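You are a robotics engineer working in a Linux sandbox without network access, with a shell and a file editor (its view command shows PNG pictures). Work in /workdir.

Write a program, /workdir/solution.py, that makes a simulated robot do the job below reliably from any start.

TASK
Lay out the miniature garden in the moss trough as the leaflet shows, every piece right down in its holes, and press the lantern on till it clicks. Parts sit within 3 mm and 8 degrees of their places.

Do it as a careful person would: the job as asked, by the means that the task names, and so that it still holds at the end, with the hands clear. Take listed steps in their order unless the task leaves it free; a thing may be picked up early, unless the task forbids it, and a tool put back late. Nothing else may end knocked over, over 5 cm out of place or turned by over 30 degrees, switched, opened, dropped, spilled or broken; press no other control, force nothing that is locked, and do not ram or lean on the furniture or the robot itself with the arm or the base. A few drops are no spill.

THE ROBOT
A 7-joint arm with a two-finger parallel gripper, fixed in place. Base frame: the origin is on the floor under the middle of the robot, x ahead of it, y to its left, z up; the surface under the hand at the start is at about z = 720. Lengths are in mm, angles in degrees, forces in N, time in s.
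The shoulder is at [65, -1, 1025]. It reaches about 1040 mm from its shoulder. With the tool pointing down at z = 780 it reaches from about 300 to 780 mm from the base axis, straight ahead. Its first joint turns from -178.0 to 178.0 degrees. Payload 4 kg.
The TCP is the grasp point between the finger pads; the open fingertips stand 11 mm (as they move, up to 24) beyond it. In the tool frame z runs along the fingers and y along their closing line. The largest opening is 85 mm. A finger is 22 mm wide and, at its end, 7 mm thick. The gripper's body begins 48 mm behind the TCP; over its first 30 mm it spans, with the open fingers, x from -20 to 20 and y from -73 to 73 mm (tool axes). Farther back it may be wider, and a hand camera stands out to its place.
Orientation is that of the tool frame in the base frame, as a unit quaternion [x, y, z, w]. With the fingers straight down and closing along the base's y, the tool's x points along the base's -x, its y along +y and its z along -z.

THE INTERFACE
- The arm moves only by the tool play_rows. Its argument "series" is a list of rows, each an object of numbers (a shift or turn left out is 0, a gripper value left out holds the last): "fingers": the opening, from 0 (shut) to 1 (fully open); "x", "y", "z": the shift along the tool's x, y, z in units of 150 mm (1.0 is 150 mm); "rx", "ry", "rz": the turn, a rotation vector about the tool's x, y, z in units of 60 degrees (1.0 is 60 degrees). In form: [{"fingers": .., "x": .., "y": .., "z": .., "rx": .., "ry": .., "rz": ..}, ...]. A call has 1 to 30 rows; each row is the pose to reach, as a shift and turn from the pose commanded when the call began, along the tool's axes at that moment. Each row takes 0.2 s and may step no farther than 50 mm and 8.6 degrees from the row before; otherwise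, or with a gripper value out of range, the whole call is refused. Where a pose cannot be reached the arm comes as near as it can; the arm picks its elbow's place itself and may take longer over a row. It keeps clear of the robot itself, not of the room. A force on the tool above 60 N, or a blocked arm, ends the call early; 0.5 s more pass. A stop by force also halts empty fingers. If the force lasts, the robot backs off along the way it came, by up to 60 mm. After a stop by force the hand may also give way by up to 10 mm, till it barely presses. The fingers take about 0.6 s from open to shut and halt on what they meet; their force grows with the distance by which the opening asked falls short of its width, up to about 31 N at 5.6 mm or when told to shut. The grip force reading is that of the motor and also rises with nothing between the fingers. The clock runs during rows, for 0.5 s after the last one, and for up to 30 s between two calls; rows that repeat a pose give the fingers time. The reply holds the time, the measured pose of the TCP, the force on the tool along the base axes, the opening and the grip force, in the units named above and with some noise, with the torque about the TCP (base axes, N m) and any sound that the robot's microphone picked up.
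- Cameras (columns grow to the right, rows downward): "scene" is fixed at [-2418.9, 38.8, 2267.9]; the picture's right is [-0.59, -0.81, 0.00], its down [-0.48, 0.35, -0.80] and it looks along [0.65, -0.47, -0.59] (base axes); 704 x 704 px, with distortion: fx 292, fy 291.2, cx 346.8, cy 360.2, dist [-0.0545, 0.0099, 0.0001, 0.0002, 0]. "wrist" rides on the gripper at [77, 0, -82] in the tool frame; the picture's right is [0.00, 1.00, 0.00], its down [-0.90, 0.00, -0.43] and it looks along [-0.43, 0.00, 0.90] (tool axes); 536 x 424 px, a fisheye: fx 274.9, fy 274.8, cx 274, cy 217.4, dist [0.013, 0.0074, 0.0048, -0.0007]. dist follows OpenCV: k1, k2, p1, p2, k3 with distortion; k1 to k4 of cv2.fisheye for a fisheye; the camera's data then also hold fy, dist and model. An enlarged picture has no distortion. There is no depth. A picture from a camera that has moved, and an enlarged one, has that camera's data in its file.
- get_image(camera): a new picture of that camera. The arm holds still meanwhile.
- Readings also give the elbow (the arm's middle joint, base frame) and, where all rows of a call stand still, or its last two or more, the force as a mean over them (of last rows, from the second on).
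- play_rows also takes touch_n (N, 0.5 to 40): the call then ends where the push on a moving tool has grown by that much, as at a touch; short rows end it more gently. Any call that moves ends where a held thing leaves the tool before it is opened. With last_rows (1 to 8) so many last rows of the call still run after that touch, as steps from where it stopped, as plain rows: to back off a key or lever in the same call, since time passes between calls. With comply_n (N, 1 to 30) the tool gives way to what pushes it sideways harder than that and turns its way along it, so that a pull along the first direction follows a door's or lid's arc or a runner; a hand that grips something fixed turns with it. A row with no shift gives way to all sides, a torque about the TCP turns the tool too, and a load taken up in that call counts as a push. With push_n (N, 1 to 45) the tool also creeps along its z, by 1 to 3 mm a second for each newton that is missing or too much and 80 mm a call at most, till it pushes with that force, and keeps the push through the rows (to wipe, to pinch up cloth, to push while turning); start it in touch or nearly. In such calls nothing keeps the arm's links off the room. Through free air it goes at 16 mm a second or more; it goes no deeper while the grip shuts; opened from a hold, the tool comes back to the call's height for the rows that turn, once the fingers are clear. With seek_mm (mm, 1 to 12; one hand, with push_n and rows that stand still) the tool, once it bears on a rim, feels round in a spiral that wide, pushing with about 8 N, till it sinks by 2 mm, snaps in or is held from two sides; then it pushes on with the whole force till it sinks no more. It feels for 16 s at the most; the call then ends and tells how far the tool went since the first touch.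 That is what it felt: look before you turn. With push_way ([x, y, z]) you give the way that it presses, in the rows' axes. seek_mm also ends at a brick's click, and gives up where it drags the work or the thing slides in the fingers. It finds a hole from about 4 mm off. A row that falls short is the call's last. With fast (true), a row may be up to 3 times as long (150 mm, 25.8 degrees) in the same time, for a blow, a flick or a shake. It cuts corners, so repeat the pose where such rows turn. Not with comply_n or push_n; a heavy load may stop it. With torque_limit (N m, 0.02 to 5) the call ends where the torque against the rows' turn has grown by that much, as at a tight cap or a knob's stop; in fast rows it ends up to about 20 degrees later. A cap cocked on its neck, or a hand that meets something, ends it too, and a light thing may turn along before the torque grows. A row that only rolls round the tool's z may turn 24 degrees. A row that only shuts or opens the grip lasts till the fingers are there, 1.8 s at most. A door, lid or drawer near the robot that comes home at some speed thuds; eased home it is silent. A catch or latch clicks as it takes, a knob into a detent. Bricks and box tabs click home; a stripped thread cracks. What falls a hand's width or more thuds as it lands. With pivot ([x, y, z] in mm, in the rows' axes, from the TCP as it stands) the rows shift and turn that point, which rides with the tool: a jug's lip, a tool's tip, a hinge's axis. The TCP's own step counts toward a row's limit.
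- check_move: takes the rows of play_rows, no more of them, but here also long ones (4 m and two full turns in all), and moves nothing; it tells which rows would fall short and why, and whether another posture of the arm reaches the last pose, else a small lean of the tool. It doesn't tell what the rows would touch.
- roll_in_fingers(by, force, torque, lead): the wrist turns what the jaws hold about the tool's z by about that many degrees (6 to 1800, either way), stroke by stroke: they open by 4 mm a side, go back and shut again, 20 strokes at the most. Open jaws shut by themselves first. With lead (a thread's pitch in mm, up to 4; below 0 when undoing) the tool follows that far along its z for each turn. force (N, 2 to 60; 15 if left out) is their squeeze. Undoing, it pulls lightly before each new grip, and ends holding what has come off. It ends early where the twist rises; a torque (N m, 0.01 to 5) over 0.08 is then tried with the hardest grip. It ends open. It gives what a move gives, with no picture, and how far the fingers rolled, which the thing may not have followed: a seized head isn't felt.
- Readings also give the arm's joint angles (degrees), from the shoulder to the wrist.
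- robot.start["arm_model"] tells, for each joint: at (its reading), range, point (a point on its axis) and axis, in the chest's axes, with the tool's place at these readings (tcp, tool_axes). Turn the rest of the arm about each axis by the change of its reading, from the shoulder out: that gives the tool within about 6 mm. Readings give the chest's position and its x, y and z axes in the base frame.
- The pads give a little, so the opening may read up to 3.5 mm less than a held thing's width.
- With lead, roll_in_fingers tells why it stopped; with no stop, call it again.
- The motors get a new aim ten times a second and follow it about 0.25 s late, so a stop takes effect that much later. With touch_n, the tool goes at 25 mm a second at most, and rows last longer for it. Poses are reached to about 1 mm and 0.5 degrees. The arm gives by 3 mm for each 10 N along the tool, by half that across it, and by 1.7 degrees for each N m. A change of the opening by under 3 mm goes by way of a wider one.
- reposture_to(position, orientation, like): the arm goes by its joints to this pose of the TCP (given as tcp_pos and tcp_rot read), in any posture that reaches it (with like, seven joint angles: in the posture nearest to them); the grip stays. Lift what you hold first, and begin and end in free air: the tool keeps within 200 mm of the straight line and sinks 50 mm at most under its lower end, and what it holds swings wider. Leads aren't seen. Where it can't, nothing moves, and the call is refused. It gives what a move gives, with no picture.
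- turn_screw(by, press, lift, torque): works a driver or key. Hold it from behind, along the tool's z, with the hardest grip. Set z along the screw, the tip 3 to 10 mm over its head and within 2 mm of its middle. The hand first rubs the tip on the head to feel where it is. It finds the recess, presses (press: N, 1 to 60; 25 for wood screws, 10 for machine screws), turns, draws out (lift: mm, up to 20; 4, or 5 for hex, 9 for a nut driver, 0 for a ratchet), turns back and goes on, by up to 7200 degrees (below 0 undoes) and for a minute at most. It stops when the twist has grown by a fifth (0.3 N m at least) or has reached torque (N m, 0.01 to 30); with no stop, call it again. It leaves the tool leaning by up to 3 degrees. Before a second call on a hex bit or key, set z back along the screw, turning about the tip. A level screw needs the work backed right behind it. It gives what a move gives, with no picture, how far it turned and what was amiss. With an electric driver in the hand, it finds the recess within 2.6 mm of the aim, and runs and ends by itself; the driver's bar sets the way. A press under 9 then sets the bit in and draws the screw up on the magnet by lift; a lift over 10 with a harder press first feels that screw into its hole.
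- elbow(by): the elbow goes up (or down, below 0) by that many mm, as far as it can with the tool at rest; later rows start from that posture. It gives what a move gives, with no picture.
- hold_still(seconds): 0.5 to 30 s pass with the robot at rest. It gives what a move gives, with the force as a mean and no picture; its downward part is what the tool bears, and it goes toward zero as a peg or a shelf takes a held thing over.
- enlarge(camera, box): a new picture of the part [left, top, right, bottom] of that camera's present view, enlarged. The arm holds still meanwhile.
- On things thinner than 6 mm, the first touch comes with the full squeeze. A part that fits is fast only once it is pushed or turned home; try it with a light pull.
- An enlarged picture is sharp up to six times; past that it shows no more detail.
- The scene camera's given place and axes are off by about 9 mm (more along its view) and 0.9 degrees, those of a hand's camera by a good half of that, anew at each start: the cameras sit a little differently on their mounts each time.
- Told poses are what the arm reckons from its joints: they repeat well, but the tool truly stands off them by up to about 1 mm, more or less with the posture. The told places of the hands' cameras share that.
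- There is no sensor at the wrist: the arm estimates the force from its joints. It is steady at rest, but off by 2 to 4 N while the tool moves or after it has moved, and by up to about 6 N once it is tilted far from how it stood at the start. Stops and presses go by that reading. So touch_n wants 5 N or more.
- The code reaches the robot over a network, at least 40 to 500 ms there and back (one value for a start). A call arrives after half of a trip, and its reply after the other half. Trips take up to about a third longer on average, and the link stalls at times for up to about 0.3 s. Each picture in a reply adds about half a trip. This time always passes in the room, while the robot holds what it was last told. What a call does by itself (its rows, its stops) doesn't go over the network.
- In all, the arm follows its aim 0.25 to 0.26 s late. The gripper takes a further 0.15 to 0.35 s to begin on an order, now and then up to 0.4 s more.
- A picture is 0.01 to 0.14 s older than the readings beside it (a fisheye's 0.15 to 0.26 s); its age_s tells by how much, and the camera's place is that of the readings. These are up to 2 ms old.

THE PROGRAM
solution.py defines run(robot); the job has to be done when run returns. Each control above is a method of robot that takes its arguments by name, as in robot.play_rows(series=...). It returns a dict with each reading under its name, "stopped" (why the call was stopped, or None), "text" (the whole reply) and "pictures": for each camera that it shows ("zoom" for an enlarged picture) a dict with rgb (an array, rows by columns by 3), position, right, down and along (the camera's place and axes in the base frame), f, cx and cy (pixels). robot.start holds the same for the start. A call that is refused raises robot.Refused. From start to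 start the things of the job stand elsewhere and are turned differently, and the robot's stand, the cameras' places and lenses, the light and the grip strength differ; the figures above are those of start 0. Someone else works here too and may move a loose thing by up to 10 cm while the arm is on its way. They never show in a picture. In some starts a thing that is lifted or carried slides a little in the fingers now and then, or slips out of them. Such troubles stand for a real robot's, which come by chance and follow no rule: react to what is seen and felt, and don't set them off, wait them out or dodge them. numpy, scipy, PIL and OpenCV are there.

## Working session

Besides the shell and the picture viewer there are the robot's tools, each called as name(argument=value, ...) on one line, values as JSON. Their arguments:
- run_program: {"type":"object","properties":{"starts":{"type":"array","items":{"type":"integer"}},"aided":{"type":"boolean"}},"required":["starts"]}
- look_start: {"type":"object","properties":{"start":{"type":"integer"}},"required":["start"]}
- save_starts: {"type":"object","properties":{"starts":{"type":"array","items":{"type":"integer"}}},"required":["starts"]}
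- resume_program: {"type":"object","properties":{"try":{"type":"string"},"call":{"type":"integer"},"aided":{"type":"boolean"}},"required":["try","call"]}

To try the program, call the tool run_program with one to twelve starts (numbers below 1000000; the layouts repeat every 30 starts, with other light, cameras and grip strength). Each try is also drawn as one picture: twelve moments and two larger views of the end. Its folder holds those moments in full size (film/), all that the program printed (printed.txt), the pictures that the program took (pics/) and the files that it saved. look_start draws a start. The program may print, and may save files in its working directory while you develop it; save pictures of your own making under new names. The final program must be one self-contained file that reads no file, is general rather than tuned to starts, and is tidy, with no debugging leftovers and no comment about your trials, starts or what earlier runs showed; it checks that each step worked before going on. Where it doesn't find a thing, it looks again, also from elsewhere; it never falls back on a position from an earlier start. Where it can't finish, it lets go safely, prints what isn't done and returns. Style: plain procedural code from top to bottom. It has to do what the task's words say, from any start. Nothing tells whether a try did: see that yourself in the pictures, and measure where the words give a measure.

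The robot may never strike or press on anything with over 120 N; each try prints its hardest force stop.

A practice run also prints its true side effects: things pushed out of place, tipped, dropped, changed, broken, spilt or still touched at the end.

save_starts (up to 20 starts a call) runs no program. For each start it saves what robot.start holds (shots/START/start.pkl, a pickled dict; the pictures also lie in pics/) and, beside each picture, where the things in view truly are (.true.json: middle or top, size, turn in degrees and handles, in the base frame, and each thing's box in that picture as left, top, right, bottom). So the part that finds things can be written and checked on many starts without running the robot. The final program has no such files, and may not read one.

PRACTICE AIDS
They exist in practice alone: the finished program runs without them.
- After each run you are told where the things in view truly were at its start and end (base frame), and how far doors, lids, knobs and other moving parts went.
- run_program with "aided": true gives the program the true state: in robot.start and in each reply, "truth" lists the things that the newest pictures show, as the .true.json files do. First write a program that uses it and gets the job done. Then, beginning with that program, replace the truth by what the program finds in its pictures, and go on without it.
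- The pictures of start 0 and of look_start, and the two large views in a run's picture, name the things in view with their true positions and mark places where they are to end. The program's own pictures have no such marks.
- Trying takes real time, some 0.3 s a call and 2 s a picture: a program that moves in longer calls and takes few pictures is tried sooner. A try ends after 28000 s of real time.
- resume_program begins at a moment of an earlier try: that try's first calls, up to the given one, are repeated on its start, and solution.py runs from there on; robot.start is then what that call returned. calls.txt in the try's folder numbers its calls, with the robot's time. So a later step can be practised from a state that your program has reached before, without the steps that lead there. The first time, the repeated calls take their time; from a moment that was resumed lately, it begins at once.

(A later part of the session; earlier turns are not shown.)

run_program(starts=[10,6,24,29,5,28], aided=true)

```text
start 10: the program ran to its end; ended at 1217 s after 759 calls; force stops 0; side effects: none; picture: runs/015_start10/film.png
truly, at the start (base frame, mm): model cottage middle [263.0, 673.0, 757.0], turned -45.0 degrees; stone well middle [571.0, 373.0, 746.0], turned -45.0 degrees; well canopy middle [706.0, 215.0, 750.0], turned 54.0 degrees; arched bridge middle [382.0, 174.0, 738.0], turned 140.0 degrees; model fir tree middle [267.0, 803.0, 763.0], turned 71.0 degrees; garden seat middle [108.0, 475.0, 732.0], turned 8.0 degrees; model lamp post middle [78.0, 493.0, 750.0], turned -84.0 degrees; picket fence middle [556.0, 210.0, 752.0], turned -45.0 degrees; picket fence middle [518.0, 171.0, 752.0], turned -45.0 degrees; picket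 fence middle [448.0, 241.0, 752.0], turned -45.0 degrees; spotted toadstool middle [305.0, 289.0, 742.0], turned -176.0 degrees; spotted toadstool middle [643.0, 130.0, 742.0], turned -162.0 degrees; thatched roof middle [199.0, 387.0, 740.0], turned -63.0 degrees; brick chimney middle [143.0, 553.0, 751.0], turned -45.0 degrees; post lantern middle [99.0, 569.0, 758.0], turned 27.0 degrees; moss trough middle [355.0, 461.0, 746.0], turned -45.0 degrees
truly, at the end (base frame, mm): model cottage middle [324.0, 558.0, 775.0], turned -45.0 degrees; stone well middle [453.0, 434.0, 764.0], turned -128.0 degrees; well canopy middle [452.0, 435.0, 785.0], turned 135.0 degrees; arched bridge middle [367.0, 439.0, 768.0], turned 135.0 degrees; model fir tree middle [382.0, 513.0, 793.0], turned 124.0 degrees; garden seat middle [272.0, 516.0, 769.0], turned -44.0 degrees; model lamp post middle [316.0, 478.0, 780.0], turned -163.0 degrees; picket fence middle [240.0, 482.0, 770.0], turned -46.0 degrees; picket fence middle [284.0, 439.0, 770.0], turned 135.0 degrees; picket fence middle [374.0, 348.0, 770.0], turned -45.0 degrees; spotted toadstool middle [429.0, 376.0, 772.0], turned -143.0 degrees; spotted toadstool middle [387.0, 389.0, 772.0], turned 73.0 degrees; thatched roof middle [324.0, 558.0, 813.0], turned -45.0 degrees; brick chimney middle [334.0, 549.0, 833.0], turned -45.0 degrees; post lantern middle [316.0, 478.0, 816.0], turned -102.0 degrees; moss trough middle [355.0, 461.0, 746.0], turned -45.0 degrees
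seat: it is not where it was
All pieces are in place.
The lantern clicked.

start 6: the program ran to its end; ended at 1143 s after 723 calls; force stops 0; side effects: none; picture: runs/015_start6/film.png
truly, at the start (base frame, mm): model cottage middle [288.0, 350.0, 752.0], turned -112.0 degrees; stone well middle [872.0, 94.0, 741.0], turned -101.0 degrees; well canopy middle [656.0, 8.0, 738.0], turned -121.0 degrees; arched bridge middle [766.0, 33.0, 748.0], turned -127.0 degrees; model fir tree middle [454.0, 782.0, 734.0], turned 139.0 degrees; garden seat middle [178.0, 474.0, 732.0], turned 12.0 degrees; model lamp post middle [147.0, 559.0, 750.0], turned -174.0 degrees; picket fence middle [733.0, 104.0, 752.0], turned -45.0 degrees; picket fence middle [694.0, 65.0, 752.0], turned -45.0 degrees; picket fence middle [625.0, 134.0, 752.0], turned -45.0 degrees; spotted toadstool middle [499.0, 195.0, 752.0], turned 39.0 degrees; spotted toadstool middle [540.0, 74.0, 742.0], turned -115.0 degrees; thatched roof middle [462.0, 687.0, 739.0], turned 56.0 degrees; brick chimney middle [320.0, 447.0, 751.0], turned -45.0 degrees; post lantern middle [358.0, 475.0, 758.0], turned 70.0 degrees; kitchen scale tare button middle [119.0, 777.0, 899.0], slid to -0.0 (shut 0.0, open 2.0)
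truly, at the end (base frame, mm): model cottage middle [501.0, 451.0, 775.0], turned -45.0 degrees; stone well middle [630.0, 329.0, 764.0], turned -128.0 degrees; well canopy middle [630.0, 328.0, 785.0], turned 135.0 degrees; arched bridge middle [544.0, 333.0, 768.0], turned -45.0 degrees; model fir tree middle [559.0, 407.0, 793.0], turned -180.0 degrees; garden seat middle [448.0, 410.0, 769.0], turned -46.0 degrees; model lamp post middle [493.0, 372.0, 780.0], turned 87.0 degrees; picket fence middle [418.0, 376.0, 770.0], turned -46.0 degrees; picket fence middle [462.0, 332.0, 770.0], turned -45.0 degrees; picket fence middle [552.0, 242.0, 770.0], turned -46.0 degrees; spotted toadstool middle [606.0, 271.0, 772.0], turned 157.0 degrees; spotted toadstool middle [564.0, 283.0, 772.0], turned 89.0 degrees; thatched roof middle [501.0, 452.0, 813.0], turned -45.0 degrees; brick chimney middle [511.0, 443.0, 833.0], turned -135.0 degrees; post lantern middle [493.0, 372.0, 816.0], turned 94.0 degrees; moss trough middle [532.0, 355.0, 746.0], turned -45.0 degrees
truly, parts that move: kitchen scale tare button slides from 0 (shut) to 2 (open) mm: -0 at the start, -0 to -0 on the way, -0 at the end
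All pieces are in place.
The lantern clicked.

start 24: the program ran to its end; ended at 1229 s after 705 calls; force stops 0; side effects: none; picture: runs/015_start24/film.png
truly, at the start (base frame, mm): model cottage middle [612.0, 340.0, 757.0], turned -90.0 degrees; stone well middle [386.0, -197.0, 746.0], turned 148.0 degrees; well canopy middle [341.0, -120.0, 755.0], turned 179.0 degrees; arched bridge middle [595.0, -278.0, 742.0], turned 63.0 degrees; model fir tree middle [655.0, 433.0, 773.0], turned 53.0 degrees; garden seat middle [364.0, 428.0, 729.0], turned -108.0 degrees; model lamp post middle [684.0, 364.0, 750.0], turned -43.0 degrees; picket fence middle [492.0, -195.0, 752.0], turned -90.0 degrees; picket fence middle [437.0, -195.0, 752.0], turned -90.0 degrees; picket fence middle [437.0, -97.0, 752.0], turned -90.0 degrees; spotted toadstool middle [384.0, 6.0, 752.0], turned 2.0 degrees; spotted toadstool middle [340.0, 6.0, 742.0], turned -19.0 degrees; thatched roof middle [367.0, 352.0, 740.0], turned -84.0 degrees; brick chimney middle [442.0, 340.0, 751.0], turned -90.0 degrees; post lantern middle [488.0, 339.0, 758.0], turned -17.0 degrees
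truly, at the end (base frame, mm): model cottage middle [574.0, 215.0, 775.0], turned -90.0 degrees; stone well middle [578.0, 36.0, 764.0], turned 57.0 degrees; well canopy middle [577.0, 37.0, 785.0], turned -90.0 degrees; arched bridge middle [519.0, 101.0, 768.0], turned 90.0 degrees; model fir tree middle [583.0, 143.0, 793.0], turned 148.0 degrees; garden seat middle [507.0, 223.0, 769.0], turned -90.0 degrees; model lamp post middle [511.0, 165.0, 780.0], turned 52.0 degrees; picket fence middle [461.0, 221.0, 770.0], turned -90.0 degrees; picket fence middle [462.0, 159.0, 770.0], turned -90.0 degrees; picket fence middle [461.0, 31.0, 770.0], turned 90.0 degrees; spotted toadstool middle [519.0, 13.0, 772.0], turned 12.0 degrees; spotted toadstool middle [499.0, 51.0, 772.0], turned -80.0 degrees; thatched roof middle [574.0, 214.0, 813.0], turned -90.0 degrees; brick chimney middle [574.0, 201.0, 833.0], turned -90.0 degrees; post lantern middle [511.0, 165.0, 816.0], turned -6.0 degrees; moss trough middle [527.0, 125.0, 746.0], turned -90.0 degrees
truly, parts that move: dial turns from 0 (shut) to 355 (open) degrees: 0 at the start, 0 to 0 on the way, 0 at the end
All pieces are in place.
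The lantern clicked.

start 29: the program ran to its end; ended at 1322 s after 748 calls; force stops 0; side effects: none; picture: runs/015_start29/film.png
truly, at the start (base frame, mm): model cottage middle [370.0, 217.0, 754.0], turned -13.0 degrees; stone well middle [951.0, 7.0, 746.0], turned -17.0 degrees; well canopy middle [716.0, -185.0, 750.0], turned -42.0 degrees; arched bridge middle [846.0, 5.0, 750.0], turned -45.0 degrees; model fir tree middle [490.0, 394.0, 758.0], turned -130.0 degrees; garden seat middle [285.0, 251.0, 728.0], turned 139.0 degrees; model lamp post middle [420.0, 594.0, 760.0], turned 158.0 degrees; picket fence middle [804.0, -37.0, 752.0], turned -45.0 degrees; picket fence middle [765.0, -76.0, 752.0], turned -45.0 degrees; picket fence middle [696.0, -7.0, 752.0], turned -45.0 degrees; spotted toadstool middle [515.0, 33.0, 742.0], turned 81.0 degrees; spotted toadstool middle [639.0, -72.0, 742.0], turned 87.0 degrees; thatched roof middle [487.0, 563.0, 740.0], turned 88.0 degrees; brick chimney middle [390.0, 306.0, 751.0], turned -45.0 degrees; post lantern middle [320.0, 381.0, 758.0], turned -45.0 degrees
truly, at the end (base frame, mm): model cottage middle [572.0, 310.0, 775.0], turned -45.0 degrees; stone well middle [700.0, 187.0, 764.0], turned -41.0 degrees; well canopy middle [700.0, 187.0, 785.0], turned -45.0 degrees; arched bridge middle [614.0, 191.0, 768.0], turned 135.0 degrees; model fir tree middle [629.0, 266.0, 793.0], turned 61.0 degrees; garden seat middle [519.0, 269.0, 769.0], turned -44.0 degrees; model lamp post middle [563.0, 231.0, 780.0], turned 112.0 degrees; picket fence middle [623.0, 100.0, 770.0], turned 135.0 degrees; picket fence middle [488.0, 235.0, 770.0], turned -45.0 degrees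; picket fence middle [532.0, 191.0, 770.0], turned -44.0 degrees; spotted toadstool middle [635.0, 142.0, 772.0], turned -15.0 degrees; spotted toadstool middle [676.0, 129.0, 772.0], turned 134.0 degrees; thatched roof middle [572.0, 311.0, 813.0], turned -45.0 degrees; brick chimney middle [581.0, 302.0, 833.0], turned -45.0 degrees; post lantern middle [563.0, 231.0, 816.0], turned 117.0 degrees; moss trough middle [602.0, 214.0, 746.0], turned -45.0 degrees
All pieces are in place.
The lantern clicked.

start 5: the program ran to its end; ended at 1134 s after 672 calls; force stops 0; side effects: none; picture: runs/015_start5/film.png
truly, at the start (base frame, mm): model cottage middle [334.0, 744.0, 757.0], turned -45.0 degrees; stone well middle [641.0, 443.0, 746.0], turned -45.0 degrees; well canopy middle [557.0, 158.0, 755.0], turned -20.0 degrees; arched bridge middle [482.0, 237.0, 737.0], turned -156.0 degrees; model fir tree middle [341.0, 865.0, 763.0], turned -97.0 degrees; garden seat middle [41.0, 722.0, 739.0], turned -106.0 degrees; model lamp post middle [121.0, 653.0, 760.0], turned -146.0 degrees; picket fence middle [627.0, 281.0, 752.0], turned -45.0 degrees; picket fence middle [588.0, 242.0, 752.0], turned -45.0 degrees; picket fence middle [519.0, 311.0, 752.0], turned -45.0 degrees; spotted toadstool middle [375.0, 401.0, 752.0], turned -156.0 degrees; spotted toadstool middle [262.0, 506.0, 752.0], turned -12.0 degrees; thatched roof middle [164.0, 536.0, 739.0], turned 55.0 degrees; brick chimney middle [213.0, 624.0, 751.0], turned -45.0 degrees; post lantern middle [150.0, 680.0, 758.0], turned -94.0 degrees
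truly, at the end (base frame, mm): model cottage middle [395.0, 628.0, 775.0], turned -45.0 degrees; stone well middle [523.0, 505.0, 764.0], turned -86.0 degrees; well canopy middle [523.0, 505.0, 785.0], turned -45.0 degrees; arched bridge middle [437.0, 509.0, 768.0], turned -45.0 degrees; model fir tree middle [453.0, 584.0, 793.0], turned -41.0 degrees; garden seat middle [342.0, 587.0, 769.0], turned -45.0 degrees; model lamp post middle [386.0, 548.0, 780.0], turned 87.0 degrees; picket fence middle [311.0, 553.0, 770.0], turned -45.0 degrees; picket fence middle [355.0, 509.0, 770.0], turned -45.0 degrees; picket fence middle [445.0, 419.0, 770.0], turned -45.0 degrees; spotted toadstool middle [499.0, 447.0, 772.0], turned -123.0 degrees; spotted toadstool middle [458.0, 460.0, 772.0], turned 131.0 degrees; thatched roof middle [395.0, 628.0, 813.0], turned -45.0 degrees; brick chimney middle [404.0, 618.0, 833.0], turned 135.0 degrees; post lantern middle [386.0, 548.0, 816.0], turned 113.0 degrees; moss trough middle [426.0, 532.0, 746.0], turned -45.0 degrees
All pieces are in place.
The lantern clicked.

start 28: the program ran to its end; ended at 1372 s after 799 calls; force stops 0; side effects: none; picture: runs/015_start28/film.png
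truly, at the start (base frame, mm): model cottage middle [31.0, 616.0, 752.0], turned -113.0 degrees; stone well middle [325.0, 377.0, 746.0], turned -146.0 degrees; well canopy middle [660.0, 183.0, 742.0], turned 8.0 degrees; arched bridge middle [365.0, 293.0, 738.0], turned 110.0 degrees; model fir tree middle [310.0, 823.0, 763.0], turned -158.0 degrees; garden seat middle [236.0, 866.0, 734.0], turned 89.0 degrees; model lamp post middle [419.0, 726.0, 750.0], turned 100.0 degrees; picket fence middle [592.0, 245.0, 752.0], turned -45.0 degrees; picket fence middle [553.0, 206.0, 752.0], turned -45.0 degrees; picket fence middle [484.0, 276.0, 752.0], turned -45.0 degrees; spotted toadstool middle [406.0, 233.0, 742.0], turned 97.0 degrees; thatched roof middle [129.0, 528.0, 740.0], turned 102.0 degrees; brick chimney middle [178.0, 588.0, 751.0], turned -45.0 degrees; post lantern middle [151.0, 689.0, 758.0], turned 155.0 degrees; moss trough middle [390.0, 496.0, 746.0], turned -45.0 degrees; miniature garden board middle [390.0, 496.0, 732.0], turned -45.0 degrees
truly, at the end (base frame, mm): model cottage middle [360.0, 593.0, 775.0], turned -45.0 degrees; stone well middle [489.0, 470.0, 764.0], turned 146.0 degrees; well canopy middle [488.0, 469.0, 785.0], turned 135.0 degrees; arched bridge middle [402.0, 474.0, 768.0], turned -45.0 degrees; model fir tree middle [417.0, 549.0, 793.0], turned -85.0 degrees; garden seat middle [307.0, 552.0, 769.0], turned -45.0 degrees; model lamp post middle [351.0, 514.0, 780.0], turned -166.0 degrees; picket fence middle [275.0, 518.0, 770.0], turned -45.0 degrees; picket fence middle [320.0, 474.0, 770.0], turned 135.0 degrees; picket fence middle [410.0, 383.0, 770.0], turned -45.0 degrees; spotted toadstool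 middle [423.0, 425.0, 772.0], turned -120.0 degrees; spotted toadstool middle [464.0, 411.0, 772.0], turned -124.0 degrees; thatched roof middle [361.0, 593.0, 813.0], turned -45.0 degrees; brick chimney middle [370.0, 584.0, 833.0], turned -46.0 degrees; post lantern middle [351.0, 514.0, 816.0], turned 158.0 degrees; moss trough middle [390.0, 496.0, 746.0], turned -45.0 degrees
truly, parts that move: saucers drawer slides from 0 (shut) to 270 (open) mm: 0 at the start, 0 to 0 on the way, 0 at the end; dial turns from 0 (shut) to 355 (open) degrees: 0 at the start, 0 to 0 on the way, 0 at the end
seat: it is not where it was
All pieces are in place.
The lantern clicked.
```

```bash
cd /workdir; dev/S 015; cat runs/015_*/log.txt | grep " lower " | awk '{gsub(/[\[\],]/," "); print $0}' | awk '{for(i=1;i<=NF;i++) if($i=="lower") z=$(i+3); if (z>2.2) n++; t++} END {print n,t}'
```

```text
== 015_start10 18 plans; [1217 c759 v192] END real 1581 cpu 65 rss 495
[ 395 c264 v72] SLID [3.9 2.9] [-0.5 0.1 3.9] 0.71 0.73
[ 610 c398 v104] SLID [3.2 0.1] [-1.3 0. 2.9] 0.54 0.74
[ 914 c570 v144] SETBACK seat it is not where it was
== 015_start24 16 plans; [1229 c705 v177] END real 1341 cpu 56 rss 521
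[ 496 c299 v79] untangle True True [-5.8 36.0 23.8 82.1 -15.0 65.1 12.2] [[-20. 87. -0. 0. 16. 116. 
== 015_start28 20 plans; [1372 c799 v203] END real 1427 cpu 69 rss 531
[ 914 c537 v139] SETBACK seat it is not where it was
[ 972 c576 v150] SLID [1.4 6.4] [-1.3 -0.6 -0.2] 0.76 0.73
== 015_start29 18 plans; [1322 c748 v187] END real 1431 cpu 63 rss 486
[1021 c587 v148] untangle True True [-5.2 46.9 -23.5 119.4 116.6 -35.2 -26.3] [[ 25. 55. 0. 86. -48.
== 015_start5 15 plans; [1134 c672 v172] END real 1239 cpu 45 rss 494
== 015_start6 17 plans; [1143 c723 v182] END real 1507 cpu 72 rss 533
7 107
```

View /workdir/runs/015_start28/film.png

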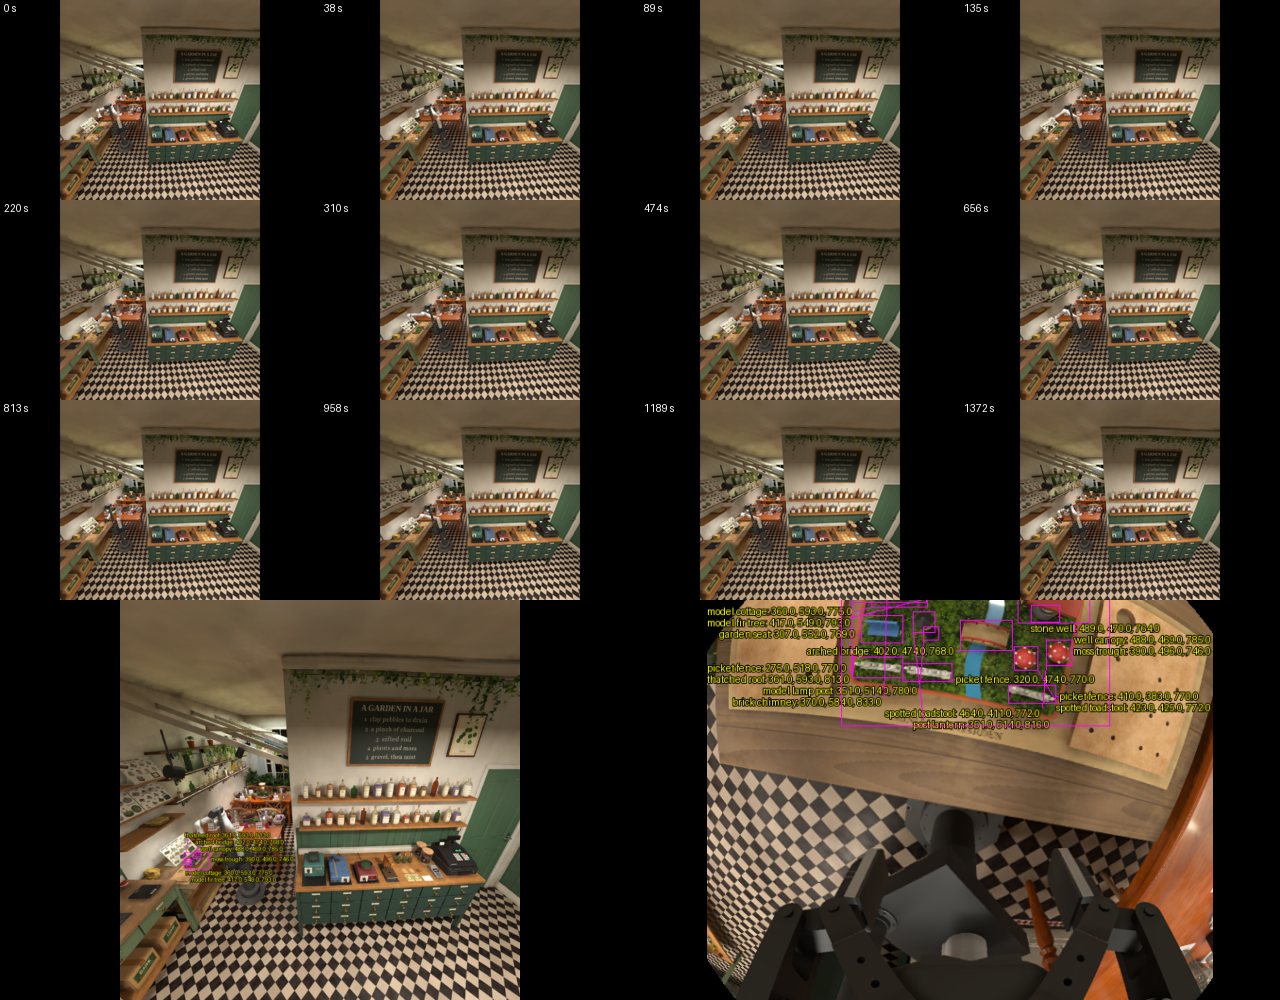

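```bash
cd /workdir; dev/R 015_start10 560 600 | grep -v spot | head -6; dev/R 015_start28 528 565 | grep -v spot | head -6; dev/R 015_start24 285 305; dev/R 015_start29 575 592; df -h /workdir | tail -1; du -sh runs
```

```text
[ 904 c567 v143] inspect seat True 0.79 0.77 at [-184. -164. 732.] tilt 80 err [0.3 0.3 0.2] true tilt 80
[ 904 c567 v143] plan seat tilt 80 total 13.3 pick 3.5 own 2.7 leave 5.1 stop 2.0 w 40 lean 30 -> 53 final short 4
[ 914 c570 v144] close 0.09 0.10 -> -0.99 0.09 [0. 0. 0.] [-0. -0. 0.]
[ 914 c570 v144] SETBACK seat it is not where it was
[ 927 c579 v147] inspect seat False None None
[ 953 c598 v153] inspect seat True 0.79 0.74 at [-117. -220. 728.] tilt 84 err [-0.5 -0. -0.3] true tilt 84
[ 904 c534 v138] inspect seat True 0.80 0.71 at [-371. 151. 734.] tilt 87 err [ 0.4 0.8 -0.6] true tilt 88
[ 904 c534 v138] plan seat tilt 87 total 32.9 pick 1.6 own 8.3 leave 2.0 stop 21.0 w 28 lean 30 -> 49 [-304. -80. 749.] tilt 83 short 0 MAKESHIFT inf
[ 914 c537 v139] close 0.05 0.06 -> -0.98 0.05 [0. 0. 0.] [ 0. -0. -0.]
[ 914 c537 v139] SETBACK seat it is not where it was
[ 925 c546 v142] inspect seat False None None
[ 481 c294 v79] inspect bridge True 0.34 0.72 at [402. 69. 742.] tilt 28 err [ 0.1 -0.7 -0.1] true tilt 28
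[ 481 c294 v79] plan bridge tilt 28 total 11.4 pick 7.3 own 3.1 leave 1.1 stop 0.0 w 24 lean 28 -> 30 final short 0
[ 489 c296 v79] untangle False True [-69.7 45.8 -12.8 106.0 -65.0 39.5 171.1] [[-20. 87. -0. 0. 16. 116. 96.]]
[ 496 c299 v79] untangle True True [-5.8 36.0 23.8 82.1 -15.0 65.1 12.2] [[-20. 87. -0. 0. 16. 116. 96.]]
[ 505 c304 v80] close 0.70 0.71 -> 0.26 0.70 [0.2 0.6 0.1] [-0. 0.1 -0.1]
[1003 c575 v145] lower [-0.4 -0.1 0.4] [1.1 0.4 1.2] False True
[1021 c586 v148] inspect seat True 0.72 0.71 at [-325. -25. 752.] tilt 84 err [ 0.2 -0.2 -0.4] true tilt 84
[1021 c586 v148] plan seat tilt 84 total 12.7 pick 2.0 own 3.8 leave 3.4 stop 3.5 w 40 lean 47 -> 38 final short 7
[1021 c586 v148] untangle False False [-5.2 46.9 -23.5 119.4 116.6 -35.2 -26.3] [[ 25. 55. 0. 86. -48. 68. -39.]]
[1021 c587 v148] untangle True True [-5.2 46.9 -23.5 119.4 116.6 -35.2 -26.3] [[ 25. 55. 0. 86. -48. 68. -39.]]
[1048 c592 v149] close 0.73 0.73 -> 0.83 0.73 [-0.1 0.2 0. ] [ 0. -0.1 0.1]
/dev/vda        252G  6.7G   75G   9% /
5.0G	runs
```

run_program(starts=[30,31,37,39,42,47,49], aided=true)

```text
start 30: the program ran to its end; ended at 1468 s after 786 calls; force stops 0; side effects: none; picture: runs/016_start30/film.png
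truly, at the start (base frame, mm): model cottage middle [121.0, 623.0, 753.0], turned 177.0 degrees; stone well middle [668.0, 6.0, 746.0], turned 75.0 degrees; well canopy middle [752.0, 54.0, 737.0], turned 5.0 degrees; arched bridge middle [532.0, 73.0, 743.0], turned 44.0 degrees; model fir tree middle [142.0, 465.0, 763.0], turned 55.0 degrees; garden seat middle [217.0, 376.0, 734.0], turned -94.0 degrees; model lamp post middle [216.0, 672.0, 760.0], turned -161.0 degrees; picket fence middle [663.0, 104.0, 752.0], turned -45.0 degrees; picket fence middle [624.0, 65.0, 752.0], turned -45.0 degrees; picket fence middle [554.0, 134.0, 752.0], turned -45.0 degrees; spotted toadstool middle [444.0, 110.0, 742.0], turned -172.0 degrees; spotted toadstool middle [320.0, 239.0, 742.0], turned 104.0 degrees; thatched roof middle [309.0, 740.0, 743.0], turned 25.0 degrees; brick chimney middle [249.0, 447.0, 751.0], turned -45.0 degrees; post lantern middle [152.0, 565.0, 758.0], turned 50.0 degrees; moss trough middle [461.0, 355.0, 746.0], turned -45.0 degrees
truly, at the end (base frame, mm): model cottage middle [430.0, 451.0, 775.0], turned -45.0 degrees; stone well middle [559.0, 328.0, 764.0], turned -107.0 degrees; well canopy middle [558.0, 328.0, 785.0], turned 135.0 degrees; arched bridge middle [472.0, 332.0, 768.0], turned -45.0 degrees; model fir tree middle [488.0, 408.0, 793.0], turned 151.0 degrees; garden seat middle [378.0, 410.0, 769.0], turned -45.0 degrees; model lamp post middle [422.0, 372.0, 780.0], turned 170.0 degrees; picket fence middle [346.0, 377.0, 770.0], turned 135.0 degrees; picket fence middle [391.0, 332.0, 770.0], turned -45.0 degrees; picket fence middle [481.0, 241.0, 770.0], turned -45.0 degrees; spotted toadstool middle [493.0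, 283.0, 772.0], turned 143.0 degrees; spotted toadstool middle [534.0, 270.0, 772.0], turned 165.0 degrees; thatched roof middle [431.0, 451.0, 813.0], turned -45.0 degrees; brick chimney middle [440.0, 442.0, 833.0], turned -45.0 degrees; post lantern middle [422.0, 372.0, 816.0], turned -156.0 degrees; moss trough middle [461.0, 355.0, 746.0], turned -45.0 degrees
truly, parts that move: kitchen scale tare button slides from 0 (shut) to 2 (open) mm: -0 at the start, -0 to -0 on the way, -0 at the end
canopy: the fingers met something
canopy: the fingers met something
canopy: the fingers met something
All pieces are in place.
The lantern clicked.

start 31: the program ran to its end; ended at 1277 s after 677 calls; force stops 0; side effects: none; picture: runs/016_start31/film.png
truly, at the start (base frame, mm): model cottage middle [714.0, 340.0, 747.0], turned 82.0 degrees; stone well middle [617.0, -140.0, 746.0], turned -90.0 degrees; well canopy middle [368.0, -163.0, 755.0], turned -107.0 degrees; arched bridge middle [670.0, -324.0, 741.0], turned -167.0 degrees; model fir tree middle [686.0, 450.0, 763.0], turned -84.0 degrees; garden seat middle [481.0, 480.0, 738.0], turned -165.0 degrees; model lamp post middle [463.0, 241.0, 760.0], turned 127.0 degrees; picket fence middle [492.0, -245.0, 752.0], turned -90.0 degrees; picket fence middle [437.0, -245.0, 752.0], turned -90.0 degrees; picket fence middle [437.0, -147.0, 752.0], turned -90.0 degrees; spotted toadstool middle [687.0, -234.0, 742.0], turned 160.0 degrees; spotted toadstool middle [371.0, -318.0, 742.0], turned -171.0 degrees; thatched roof middle [364.0, 455.0, 743.0], turned -37.0 degrees; brick chimney middle [442.0, 290.0, 751.0], turned -90.0 degrees; post lantern middle [416.0,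 371.0, 758.0], turned 135.0 degrees; moss trough middle [527.0, 75.0, 746.0], turned -90.0 degrees
truly, at the end (base frame, mm): model cottage middle [574.0, 165.0, 775.0], turned -90.0 degrees; stone well middle [577.0, -14.0, 764.0], turned 158.0 degrees; well canopy middle [577.0, -13.0, 785.0], turned -90.0 degrees; arched bridge middle [520.0, 51.0, 768.0], turned 90.0 degrees; model fir tree middle [583.0, 92.0, 793.0], turned -167.0 degrees; garden seat middle [507.0, 173.0, 769.0], turned -89.0 degrees; model lamp post middle [511.0, 115.0, 780.0], turned -43.0 degrees; picket fence middle [461.0, 171.0, 770.0], turned -90.0 degrees; picket fence middle [461.0, 109.0, 770.0], turned -90.0 degrees; picket fence middle [461.0, -19.0, 770.0], turned -90.0 degrees; spotted toadstool middle [519.0, -37.0, 772.0], turned 139.0 degrees; spotted toadstool middle [499.0, 0.0, 772.0], turned 166.0 degrees; thatched roof middle [574.0, 165.0, 813.0], turned -90.0 degrees; brick chimney middle [574.0, 152.0, 833.0], turned -90.0 degrees; post lantern middle [511.0, 115.0, 816.0], turned 133.0 degrees; moss trough middle [527.0, 75.0, 746.0], turned -90.0 degrees
truly, parts that move: dial turns from 0 (shut) to 355 (open) degrees: 0 at the start, 0 to 0 on the way, 0 at the end; saucers drawer slides from 0 (shut) to 270 (open) mm: 0 at the start, 0 to 0 on the way, 0 at the end
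All pieces are in place.
The lantern clicked.

start 37: the program ran to its end; ended at 1341 s after 775 calls; force stops 0; side effects: none; picture: runs/016_start37/film.png
truly, at the start (base frame, mm): model cottage middle [712.0, 437.0, 747.0], turned 99.0 degrees; stone well middle [515.0, -270.0, 746.0], turned 36.0 degrees; well canopy middle [652.0, -258.0, 748.0], turned -22.0 degrees; arched bridge middle [360.0, -179.0, 737.0], turned -39.0 degrees; model fir tree middle [612.0, 445.0, 775.0], turned -90.0 degrees; garden seat middle [367.0, 199.0, 733.0], turned 35.0 degrees; picket fence middle [492.0, -195.0, 752.0], turned -90.0 degrees; picket fence middle [437.0, -195.0, 752.0], turned -90.0 degrees; picket fence middle [437.0, -97.0, 752.0], turned -90.0 degrees; spotted toadstool middle [345.0, 25.0, 742.0], turned -14.0 degrees; spotted toadstool middle [386.0, -88.0, 752.0], turned 127.0 degrees; thatched roof middle [364.0, 276.0, 743.0], turned -165.0 degrees; brick chimney middle [442.0, 340.0, 751.0], turned -90.0 degrees; post lantern middle [493.0, 459.0, 758.0], turned -113.0 degrees; moss trough middle [527.0, 125.0, 746.0], turned -90.0 degrees; miniature garden leaflet middle [834.0, -51.0, 853.0], turned -81.0 degrees
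truly, at the end (base frame, mm): model cottage middle [574.0, 214.0, 775.0], turned -90.0 degrees; stone well middle [577.0, 37.0, 764.0], turned -142.0 degrees; well canopy middle [577.0, 37.0, 785.0], turned -91.0 degrees; arched bridge middle [519.0, 101.0, 768.0], turned 90.0 degrees; model fir tree middle [583.0, 143.0, 793.0], turned -169.0 degrees; garden seat middle [507.0, 223.0, 769.0], turned -90.0 degrees; model lamp post middle [511.0, 165.0, 780.0], turned 132.0 degrees; picket fence middle [461.0, 221.0, 770.0], turned 90.0 degrees; picket fence middle [461.0, 159.0, 770.0], turned -90.0 degrees; picket fence middle [461.0, 31.0, 770.0], turned -90.0 degrees; spotted toadstool middle [499.0, 51.0, 772.0], turned -146.0 degrees; spotted toadstool middle [519.0, 13.0, 772.0], turned 161.0 degrees; thatched roof middle [573.0, 214.0, 813.0], turned -90.0 degrees; brick chimney middle [574.0, 200.0, 833.0], turned -180.0 degrees; post lantern middle [511.0, 165.0, 816.0], turned -144.0 degrees; moss trough middle [527.0, 125.0, 746.0], turned -90.0 degrees
truly, parts that move: dial turns from 0 (shut) to 355 (open) degrees: 0 at the start, 0 to 0 on the way, 0 at the end; saucers drawer slides from 0 (shut) to 270 (open) mm: 0 at the start, 0 to 0 on the way, 0 at the end
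bridge: it is not where it was
All pieces are in place.
The lantern clicked.

start 39: the program ran to its end; ended at 1194 s after 711 calls; force stops 0; side effects: none; picture: runs/016_start39/film.png
truly, at the start (base frame, mm): model cottage middle [153.0, 407.0, 747.0], turned 19.0 degrees; well canopy middle [812.0, 236.0, 737.0], turned 60.0 degrees; arched bridge middle [379.0, 203.0, 738.0], turned 58.0 degrees; model fir tree middle [88.0, 518.0, 763.0], turned -137.0 degrees; garden seat middle [122.0, 660.0, 738.0], turned -177.0 degrees; model lamp post middle [37.0, 589.0, 734.0], turned 43.0 degrees; picket fence middle [627.0, 139.0, 752.0], turned -45.0 degrees; picket fence middle [519.0, 170.0, 752.0], turned -45.0 degrees; spotted toadstool middle [313.0, 252.0, 742.0], turned 118.0 degrees; thatched roof middle [239.0, 772.0, 749.0], turned 176.0 degrees; brick chimney middle [214.0, 482.0, 751.0], turned -45.0 degrees; post lantern middle [124.0, 553.0, 758.0], turned -87.0 degrees; moss trough middle [426.0, 390.0, 746.0], turned -45.0 degrees; miniature garden board middle [426.0, 390.0, 732.0], turned -45.0 degrees
truly, at the end (base frame, mm): model cottage middle [395.0, 486.0, 775.0], turned -45.0 degrees; stone well middle [524.0, 364.0, 764.0], turned -101.0 degrees; well canopy middle [523.0, 364.0, 785.0], turned 135.0 degrees; arched bridge middle [437.0, 368.0, 768.0], turned -45.0 degrees; model fir tree middle [453.0, 442.0, 793.0], turned 136.0 degrees; garden seat middle [342.0, 445.0, 769.0], turned -45.0 degrees; model lamp post middle [386.0, 407.0, 780.0], turned -122.0 degrees; picket fence middle [311.0, 412.0, 770.0], turned 135.0 degrees; picket fence middle [355.0, 368.0, 770.0], turned 135.0 degrees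; picket fence middle [445.0, 277.0, 770.0], turned -45.0 degrees; spotted toadstool middle [499.0, 305.0, 772.0], turned -167.0 degrees; spotted toadstool middle [458.0, 318.0, 772.0], turned 70.0 degrees; thatched roof middle [394.0, 486.0, 813.0], turned -45.0 degrees; brick chimney middle [403.0, 476.0, 833.0], turned -45.0 degrees; post lantern middle [386.0, 407.0, 816.0], turned -92.0 degrees; moss trough middle [426.0, 390.0, 746.0], turned -45.0 degrees
All pieces are in place.
The lantern clicked.

start 42: the program ran to its end; ended at 1264 s after 786 calls; force stops 0; side effects: none; picture: runs/016_start42/film.png
truly, at the start (base frame, mm): model cottage middle [174.0, 416.0, 754.0], turned 80.0 degrees; stone well middle [571.0, 373.0, 746.0], turned -45.0 degrees; well canopy middle [717.0, 247.0, 749.0], turned -13.0 degrees; arched bridge middle [550.0, 103.0, 748.0], turned -133.0 degrees; garden seat middle [-25.0, 675.0, 734.0], turned 127.0 degrees; picket fence middle [556.0, 210.0, 752.0], turned -45.0 degrees; picket fence middle [518.0, 171.0, 752.0], turned -45.0 degrees; picket fence middle [448.0, 240.0, 752.0], turned -45.0 degrees; spotted toadstool middle [449.0, 180.0, 752.0], turned 159.0 degrees; spotted toadstool middle [698.0, 349.0, 742.0], turned 92.0 degrees; thatched roof middle [27.0, 546.0, 740.0], turned -99.0 degrees; brick chimney middle [143.0, 553.0, 751.0], turned -45.0 degrees; moss trough middle [355.0, 461.0, 746.0], turned -45.0 degrees; miniature garden board middle [355.0, 461.0, 732.0], turned -45.0 degrees
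truly, at the end (base frame, mm): model cottage middle [324.0, 558.0, 775.0], turned -45.0 degrees; stone well middle [453.0, 434.0, 764.0], turned -27.0 degrees; well canopy middle [453.0, 434.0, 785.0], turned 135.0 degrees; arched bridge middle [367.0, 439.0, 768.0], turned 135.0 degrees; model fir tree middle [382.0, 514.0, 793.0], turned -5.0 degrees; garden seat middle [272.0, 516.0, 769.0], turned -45.0 degrees; model lamp post middle [316.0, 479.0, 780.0], turned -163.0 degrees; picket fence middle [374.0, 348.0, 770.0], turned -45.0 degrees; picket fence middle [241.0, 482.0, 770.0], turned -46.0 degrees; picket fence middle [284.0, 439.0, 770.0], turned 134.0 degrees; spotted toadstool middle [429.0, 376.0, 772.0], turned -160.0 degrees; spotted toadstool middle [388.0, 390.0, 772.0], turned 140.0 degrees; thatched roof middle [324.0, 559.0, 813.0], turned -45.0 degrees; brick chimney middle [333.0, 550.0, 833.0], turned -45.0 degrees; post lantern middle [316.0, 479.0, 816.0], turned 16.0 degrees; moss trough middle [355.0, 461.0, 746.0], turned -45.0 degrees
seat: it cannot be made out in the fingers
All pieces are in place.
The lantern clicked.

start 47: the program ran to its end; ended at 1460 s after 780 calls; force stops 0; side effects: none; picture: runs/016_start47/film.png
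truly, at the start (base frame, mm): model cottage middle [369.0, 567.0, 757.0], turned -45.0 degrees; stone well middle [407.0, 213.0, 746.0], turned 26.0 degrees; well canopy middle [729.0, 37.0, 742.0], turned 5.0 degrees; arched bridge middle [474.0, 168.0, 742.0], turned 21.0 degrees; model fir tree middle [230.0, 381.0, 773.0], turned -141.0 degrees; garden seat middle [199.0, 694.0, 733.0], turned -51.0 degrees; model lamp post middle [334.0, 694.0, 750.0], turned -39.0 degrees; picket fence middle [663.0, 104.0, 752.0], turned -45.0 degrees; picket fence middle [624.0, 65.0, 752.0], turned -45.0 degrees; picket fence middle [554.0, 134.0, 752.0], turned -45.0 degrees; spotted toadstool middle [650.0, -29.0, 752.0], turned 35.0 degrees; spotted toadstool middle [326.0, 254.0, 742.0], turned -135.0 degrees; thatched roof middle [135.0, 449.0, 740.0], turned -3.0 degrees; brick chimney middle [249.0, 447.0, 751.0], turned -45.0 degrees; post lantern middle [274.0, 514.0, 758.0], turned -72.0 degrees; moss trough middle [461.0, 355.0, 746.0], turned -45.0 degrees
truly, at the end (base frame, mm): model cottage middle [430.0, 452.0, 775.0], turned -45.0 degrees; stone well middle [559.0, 328.0, 764.0], turned -167.0 degrees; well canopy middle [558.0, 328.0, 785.0], turned 135.0 degrees; arched bridge middle [472.0, 333.0, 768.0], turned 135.0 degrees; model fir tree middle [487.0, 407.0, 793.0], turned 103.0 degrees; garden seat middle [378.0, 410.0, 769.0], turned -45.0 degrees; model lamp post middle [422.0, 372.0, 780.0], turned 57.0 degrees; picket fence middle [481.0, 242.0, 770.0], turned -45.0 degrees; picket fence middle [346.0, 377.0, 770.0], turned -45.0 degrees; picket fence middle [390.0, 333.0, 770.0], turned 135.0 degrees; spotted toadstool middle [494.0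, 283.0, 772.0], turned 101.0 degrees; spotted toadstool middle [534.0, 270.0, 772.0], turned -82.0 degrees; thatched roof middle [431.0, 452.0, 813.0], turned -45.0 degrees; brick chimney middle [440.0, 443.0, 833.0], turned -45.0 degrees; post lantern middle [422.0, 372.0, 816.0], turned -167.0 degrees; moss trough middle [461.0, 355.0, 746.0], turned -45.0 degrees
All pieces are in place.
The lantern clicked.

start 49: the program ran to its end; ended at 1293 s after 756 calls; force stops 0; side effects: none; picture: runs/016_start49/film.png
truly, at the start (base frame, mm): model cottage middle [253.0, 819.0, 747.0], turned 167.0 degrees; stone well middle [265.0, 361.0, 746.0], turned 144.0 degrees; well canopy middle [647.0, 174.0, 743.0], turned 93.0 degrees; arched bridge middle [713.0, 247.0, 741.0], turned 158.0 degrees; model fir tree middle [32.0, 689.0, 773.0], turned -140.0 degrees; garden seat middle [12.0, 605.0, 738.0], turned 170.0 degrees; model lamp post middle [85.0, 742.0, 760.0], turned -41.0 degrees; picket fence middle [556.0, 210.0, 752.0], turned -45.0 degrees; picket fence middle [448.0, 241.0, 752.0], turned -45.0 degrees; spotted toadstool middle [701.0, 343.0, 742.0], turned 50.0 degrees; spotted toadstool middle [353.0, 275.0, 752.0], turned -97.0 degrees; thatched roof middle [142.0, 443.0, 743.0], turned -146.0 degrees; brick chimney middle [143.0, 553.0, 751.0], turned -45.0 degrees; post lantern middle [78.0, 588.0, 758.0], turned 45.0 degrees; moss trough middle [355.0, 461.0, 746.0], turned -45.0 degrees; miniature garden board middle [355.0, 461.0, 732.0], turned -45.0 degrees
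truly, at the end (base frame, mm): model cottage middle [324.0, 558.0, 775.0], turned -45.0 degrees; stone well middle [453.0, 434.0, 764.0], turned 89.0 degrees; well canopy middle [452.0, 434.0, 785.0], turned 135.0 degrees; arched bridge middle [366.0, 439.0, 768.0], turned -45.0 degrees; model fir tree middle [382.0, 514.0, 793.0], turned 128.0 degrees; garden seat middle [272.0, 517.0, 769.0], turned -45.0 degrees; model lamp post middle [316.0, 479.0, 780.0], turned 41.0 degrees; picket fence middle [375.0, 348.0, 770.0], turned 135.0 degrees; picket fence middle [241.0, 483.0, 770.0], turned -45.0 degrees; picket fence middle [284.0, 439.0, 770.0], turned 135.0 degrees; spotted toadstool middle [387.0, 389.0, 772.0], turned -36.0 degrees; spotted toadstool middle [428.0, 377.0, 772.0], turned -65.0 degrees; thatched roof middle [324.0, 557.0, 813.0], turned -45.0 degrees; brick chimney middle [334.0, 548.0, 833.0], turned 136.0 degrees; post lantern middle [316.0, 479.0, 816.0], turned -91.0 degrees; moss trough middle [355.0, 461.0, 746.0], turned -45.0 degrees
All pieces are in place.
The lantern clicked.
```

```bash
cd /workdir; cp -r src src_v3; dev/S 016
```

```text
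== 016_start30 20 plans; [1468 c786 v196] END real 1289 cpu 73 rss 534
[ 455 c261 v71] SETBACK canopy the fingers met something
[ 486 c277 v75] SETBACK canopy the fingers met something
[ 527 c297 v80] SETBACK canopy the fingers met something
[1261 c672 v168] SLID [2.9 0.2] [ 0.7 -0. 2.8] 0.60 0.68
== 016_start31 15 plans; [1277 c677 v172] END real 1124 cpu 62 rss 510
[ 170 c103 v32] untangle True True [4.9 75.8 -16.9 17.9 -15.9 91.8 45.3] [[44. 68. 0. 30. 28. 86. 11
[ 837 c451 v117] SLID [2.9 0.8] [ 1.1 -0.1 -2.7] 0.52 0.78
== 016_start37 18 plans; [1341 c775 v193] END real 1288 cpu 69 rss 545
[ 528 c322 v85] SETBACK bridge it is not where it was
[ 611 c372 v97] untangle True True [20.8 25.5 3.0 127.6 -133.4 -8.2 116.6] [[ 11. 43. 0. 69. -2. 84.
[ 887 c522 v132] SLID [2.6 0.2] [ 2.1 -0.1 -1.6] 0.49 0.77
== 016_start39 16 plans; [1194 c711 v177] END real 1131 cpu 63 rss 532
[ 264 c183 v52] untangle True True [7.5 47.8 -28.5 121.4 116.2 -32.3 -27.3] [[ 72. 39. -0. 92. -1. 4
[ 808 c487 v122] SLID [3. 0.6] [ 1.8 -0.3 -2.4] 0.47 0.74
== 016_start42 19 plans; [1264 c786 v195] END real 1298 cpu 79 rss 509
[ 782 c497 v127] SLID [3. 0.1] [ 1. 0.5 -2.7] 0.52 0.79
[ 960 c602 v151] SETBACK seat it cannot be made out in the fingers
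[ 960 c602 v151] aside tilt 0 total 0.5 pick 0.0 own 0.0 leave 0.5 stop 0.0 w 40 lean 22 -> 22 [-320
[1081 c674 v167] SLID [2.7 2.2] [ 1. 0.2 -2.5] 0.55 0.70
[1207 c749 v185] SLID [2.9 0. ] [ 1.2 0.2 -2.7] 0.58 0.72
== 016_start47 18 plans; [1460 c780 v196] END real 1364 cpu 79 rss 530
[1088 c578 v145] SLID [2.8 1. ] [-2.3 -0.7 1.3] 0.35 0.77
[1415 c751 v187] FINAL well False 0.68 0.83 [-0.2 -0.5 2.2] 4.43
== 016_start49 18 plans; [1293 c756 v188] END real 1287 cpu 75 rss 535
[ 174 c118 v36] SLID [2.9 2.3] [-0.8 0.1 2.8] 0.90 0.66
[ 223 c146 v42] SLID [5.5 0.4] [0.1 0.1 5.5] 0.81 0.74
[ 347 c219 v60] SLID [2.8 1.3] [-2.4 0.2 1.5] 0.54 0.68
```

```bash
cd /workdir; dev/R 016_start30 250 325 | grep -v "target\|spot" | head -17; grep -E "^(261|277|297) " runs/016_start30/replies.txt | sed 's/| tcp_rot[^|]*//; s/| ft_torque[^|]*//; s/| joint angles.*| stopped/| stopped/; s/| chest.*//' | cut -c1-330; echo; dev/R 016_start42 585 612; echo;  dev/R 016_start47 751 790 | grep well; grep "well" runs/016_start47/log.txt | grep "PLACED"
```

```text
[ 443 c256 v70] inspect canopy True 0.64 0.73 at [419. -8. 737.] tilt 90 err [-0.2 -0.3 -0.4] true tilt 90
[ 443 c256 v70] plan canopy tilt 90 total 10.1 pick 2.6 own 1.6 leave 5.9 stop 0.0 w 56 lean 30 -> 60 final short 0
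[ 451 c259 v71] close 0.71 0.72 -> 0.70 0.71 [-0.1 -0.1 0.2] [-0.2 0.2 -0.1]
[ 455 c261 v71] SETBACK canopy the fingers met something
[ 472 c271 v74] inspect canopy True 0.66 0.72 at [419. -7. 737.] tilt 90 err [-0.4 -0.3 -0.3] true tilt 90
[ 472 c271 v74] plan canopy tilt 90 total 11.1 pick 2.8 own 1.6 leave 6.8 stop 0.0 w 56 lean 30 -> 60 final short 0
[ 482 c275 v75] close 0.74 0.75 -> 0.70 0.74 [0.1 0.2 0.3] [-0.1 -0. -0. ]
[ 486 c277 v75] SETBACK canopy the fingers met something
[ 508 c291 v79] inspect canopy True 0.62 0.74 at [419. -8. 737.] tilt 90 err [-0.4 -0.4 -0.4] true tilt 90
[ 508 c291 v79] plan canopy tilt 90 total 13.1 pick 5.7 own 1.6 leave 5.9 stop 0.0 w 56 lean 30 -> 60 final short 0
[ 522 c295 v80] close 0.70 0.70 -> 0.64 0.70 [-0.2 -0.3 0.1] [-0.3 0.3 0. ]
[ 527 c297 v80] SETBACK canopy the fingers met something
[ 546 c308 v83] inspect canopy True 0.63 0.72 at [419. -8. 737.] tilt 90 err [-0.4 -0.4 -0.4] true tilt 90
[ 546 c308 v83] plan canopy tilt 90 total 14.0 pick 1.3 own 2.5 leave 0.3 stop 9.9 w 56 lean 0 -> 15 [-246. -16. 747.] tilt 75 short 0
[ 560 c312 v84] close 0.70 0.70 -> 0.61 0.70 [0.2 0.1 0.2] [-0. 0.1 0. ]
[ 568 c315 v84] grip 56.0 55.8 22.1 [-0.3 -1.1 -0.8]
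[ 576 c319 v85] close 0.78 0.78 0.78 0.78 -> 0.50 0.78 [0.1 0. 0. ] [-0.1 -0.2 0.2]
261 play_rows {'touch_n': 7} 14 t: 455.4 | tcp_pos: [754.7, 20.7, 769.6] | force: [-2.7, 2.9, 0.7] | finger_gap: 63.5 | gripper_force: 0.0 | stopped in row 10: the force on the tool changed by as much as was asked; the commanded pose now lies on the row's line, as far along as the tool got
277 play_rows {'touch_n': 7} 14 t: 486.5 | tcp_pos: [754.8, 19.8, 770.4] | force: [-0.6, 3.1, -0.6] | finger_gap: 63.5 | gripper_force: 0.0 | stopped in row 10: the force on the tool changed by as much as was asked; the commanded pose now lies on the row's line, as far along as the tool got
297 play_rows {'touch_n': 7} 13 t: 526.7 | tcp_pos: [754.7, 14.0, 779.0] | force: [-1.5, 2.9, 1.2] | finger_gap: 63.5 | gripper_force: 0.1 | stopped in row 7: the force on the tool changed by as much as was asked; the commanded pose now lies on the row's line, as far along as the tool got

[ 929 c588 v148] inspect seat True 0.77 0.64 at [-285. -80. 752.] tilt 84 err [1. 0.2 0.2] true tilt 84
[ 929 c588 v148] plan seat tilt 84 total 12.7 pick 6.5 own 1.2 leave 1.5 stop 3.5 w 40 lean 61 -> 23 final short 7
[ 943 c592 v149] close 0.78 0.80 -> 0.82 0.78 [-0.3 -0.3 -0. ] [-0. -0.1 0. ]
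[ 950 c595 v149] grip 40.0 40.0 40.7 [0.0 0.6 1.7]
[ 958 c600 v150] close 0.75 0.78 0.77 0.77 -> -0.00 0.75 [-0.1 0.4 0.1] [-0.1 -0.3 0.1]
[ 958 c600 v150] in hand at [-97. -20. 803.] tilt 0 err [0.6 0.2 1.1] true tilt 0
[ 958 c600 v150] target [1.4 2.5 0.1] -0.06 0.4 22
[ 960 c602 v151] close 0.00 0.00 0.00 0.00 -> 0.00 0.00 [0. 0. 0.] [0. 0. 0.]
[ 960 c602 v151] searched in hand None
[ 960 c602 v151] SETBACK seat it cannot be made out in the fingers
[ 960 c602 v151] aside tilt 0 total 0.5 pick 0.0 own 0.0 leave 0.5 stop 0.0 w 40 lean 22 -> 22 [-320. 15. 732.] tilt 0 short 0
[ 970 c607 v152] close 0.77 0.78 0.75 0.76 -> 0.71 0.77 [-0.1 0. 0.1] [ 0. -0.4 0. ]
[ 970 c607 v152] in hand at [-320. 16. 785.] tilt 1 err [0.6 1.3 0.3] true tilt 1
[ 970 c607 v152] target [-1.1 2.9 0.1] -0.01 0.62 38
[ 972 c609 v153] close 0.77 0.78 0.74 0.75 -> 0.68 0.77 [-0. -0. 0.1] [-0.1 -0.4 0.1]
[ 972 c609 v153] in hand at [-321. 18. 767.] tilt 0 err [0.2 1.4 0.7] true tilt 0
[ 972 c609 v153] target [-1.3 2.9 0.2] 0.0 0.53 21
[ 976 c611 v153] lower [-0.1 0.1 0.4] [0.1 -0.9 4.2] False True

[1415 c751 v187] FINAL well False 0.68 0.83 [-0.2 -0.5 2.2] 4.43
[1428 c760 v190] inspect well True 0.48 0.84 at [ 89. 50. 764.] tilt 0 err [ 0.5 -0.9 0.3] true tilt 0
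[1428 c760 v190] PLACED well [0.9 0.4 0.2] 0.26
[1456 c778 v196] FINAL well True 0.69 0.83 [ 1.2 -0.2 1.6] 0.41
[ 447 c250 v67] PLACED well [0.5 0.5 0.4] 0.1
[1428 c760 v190] PLACED well [0.9 0.4 0.2] 0.26
```

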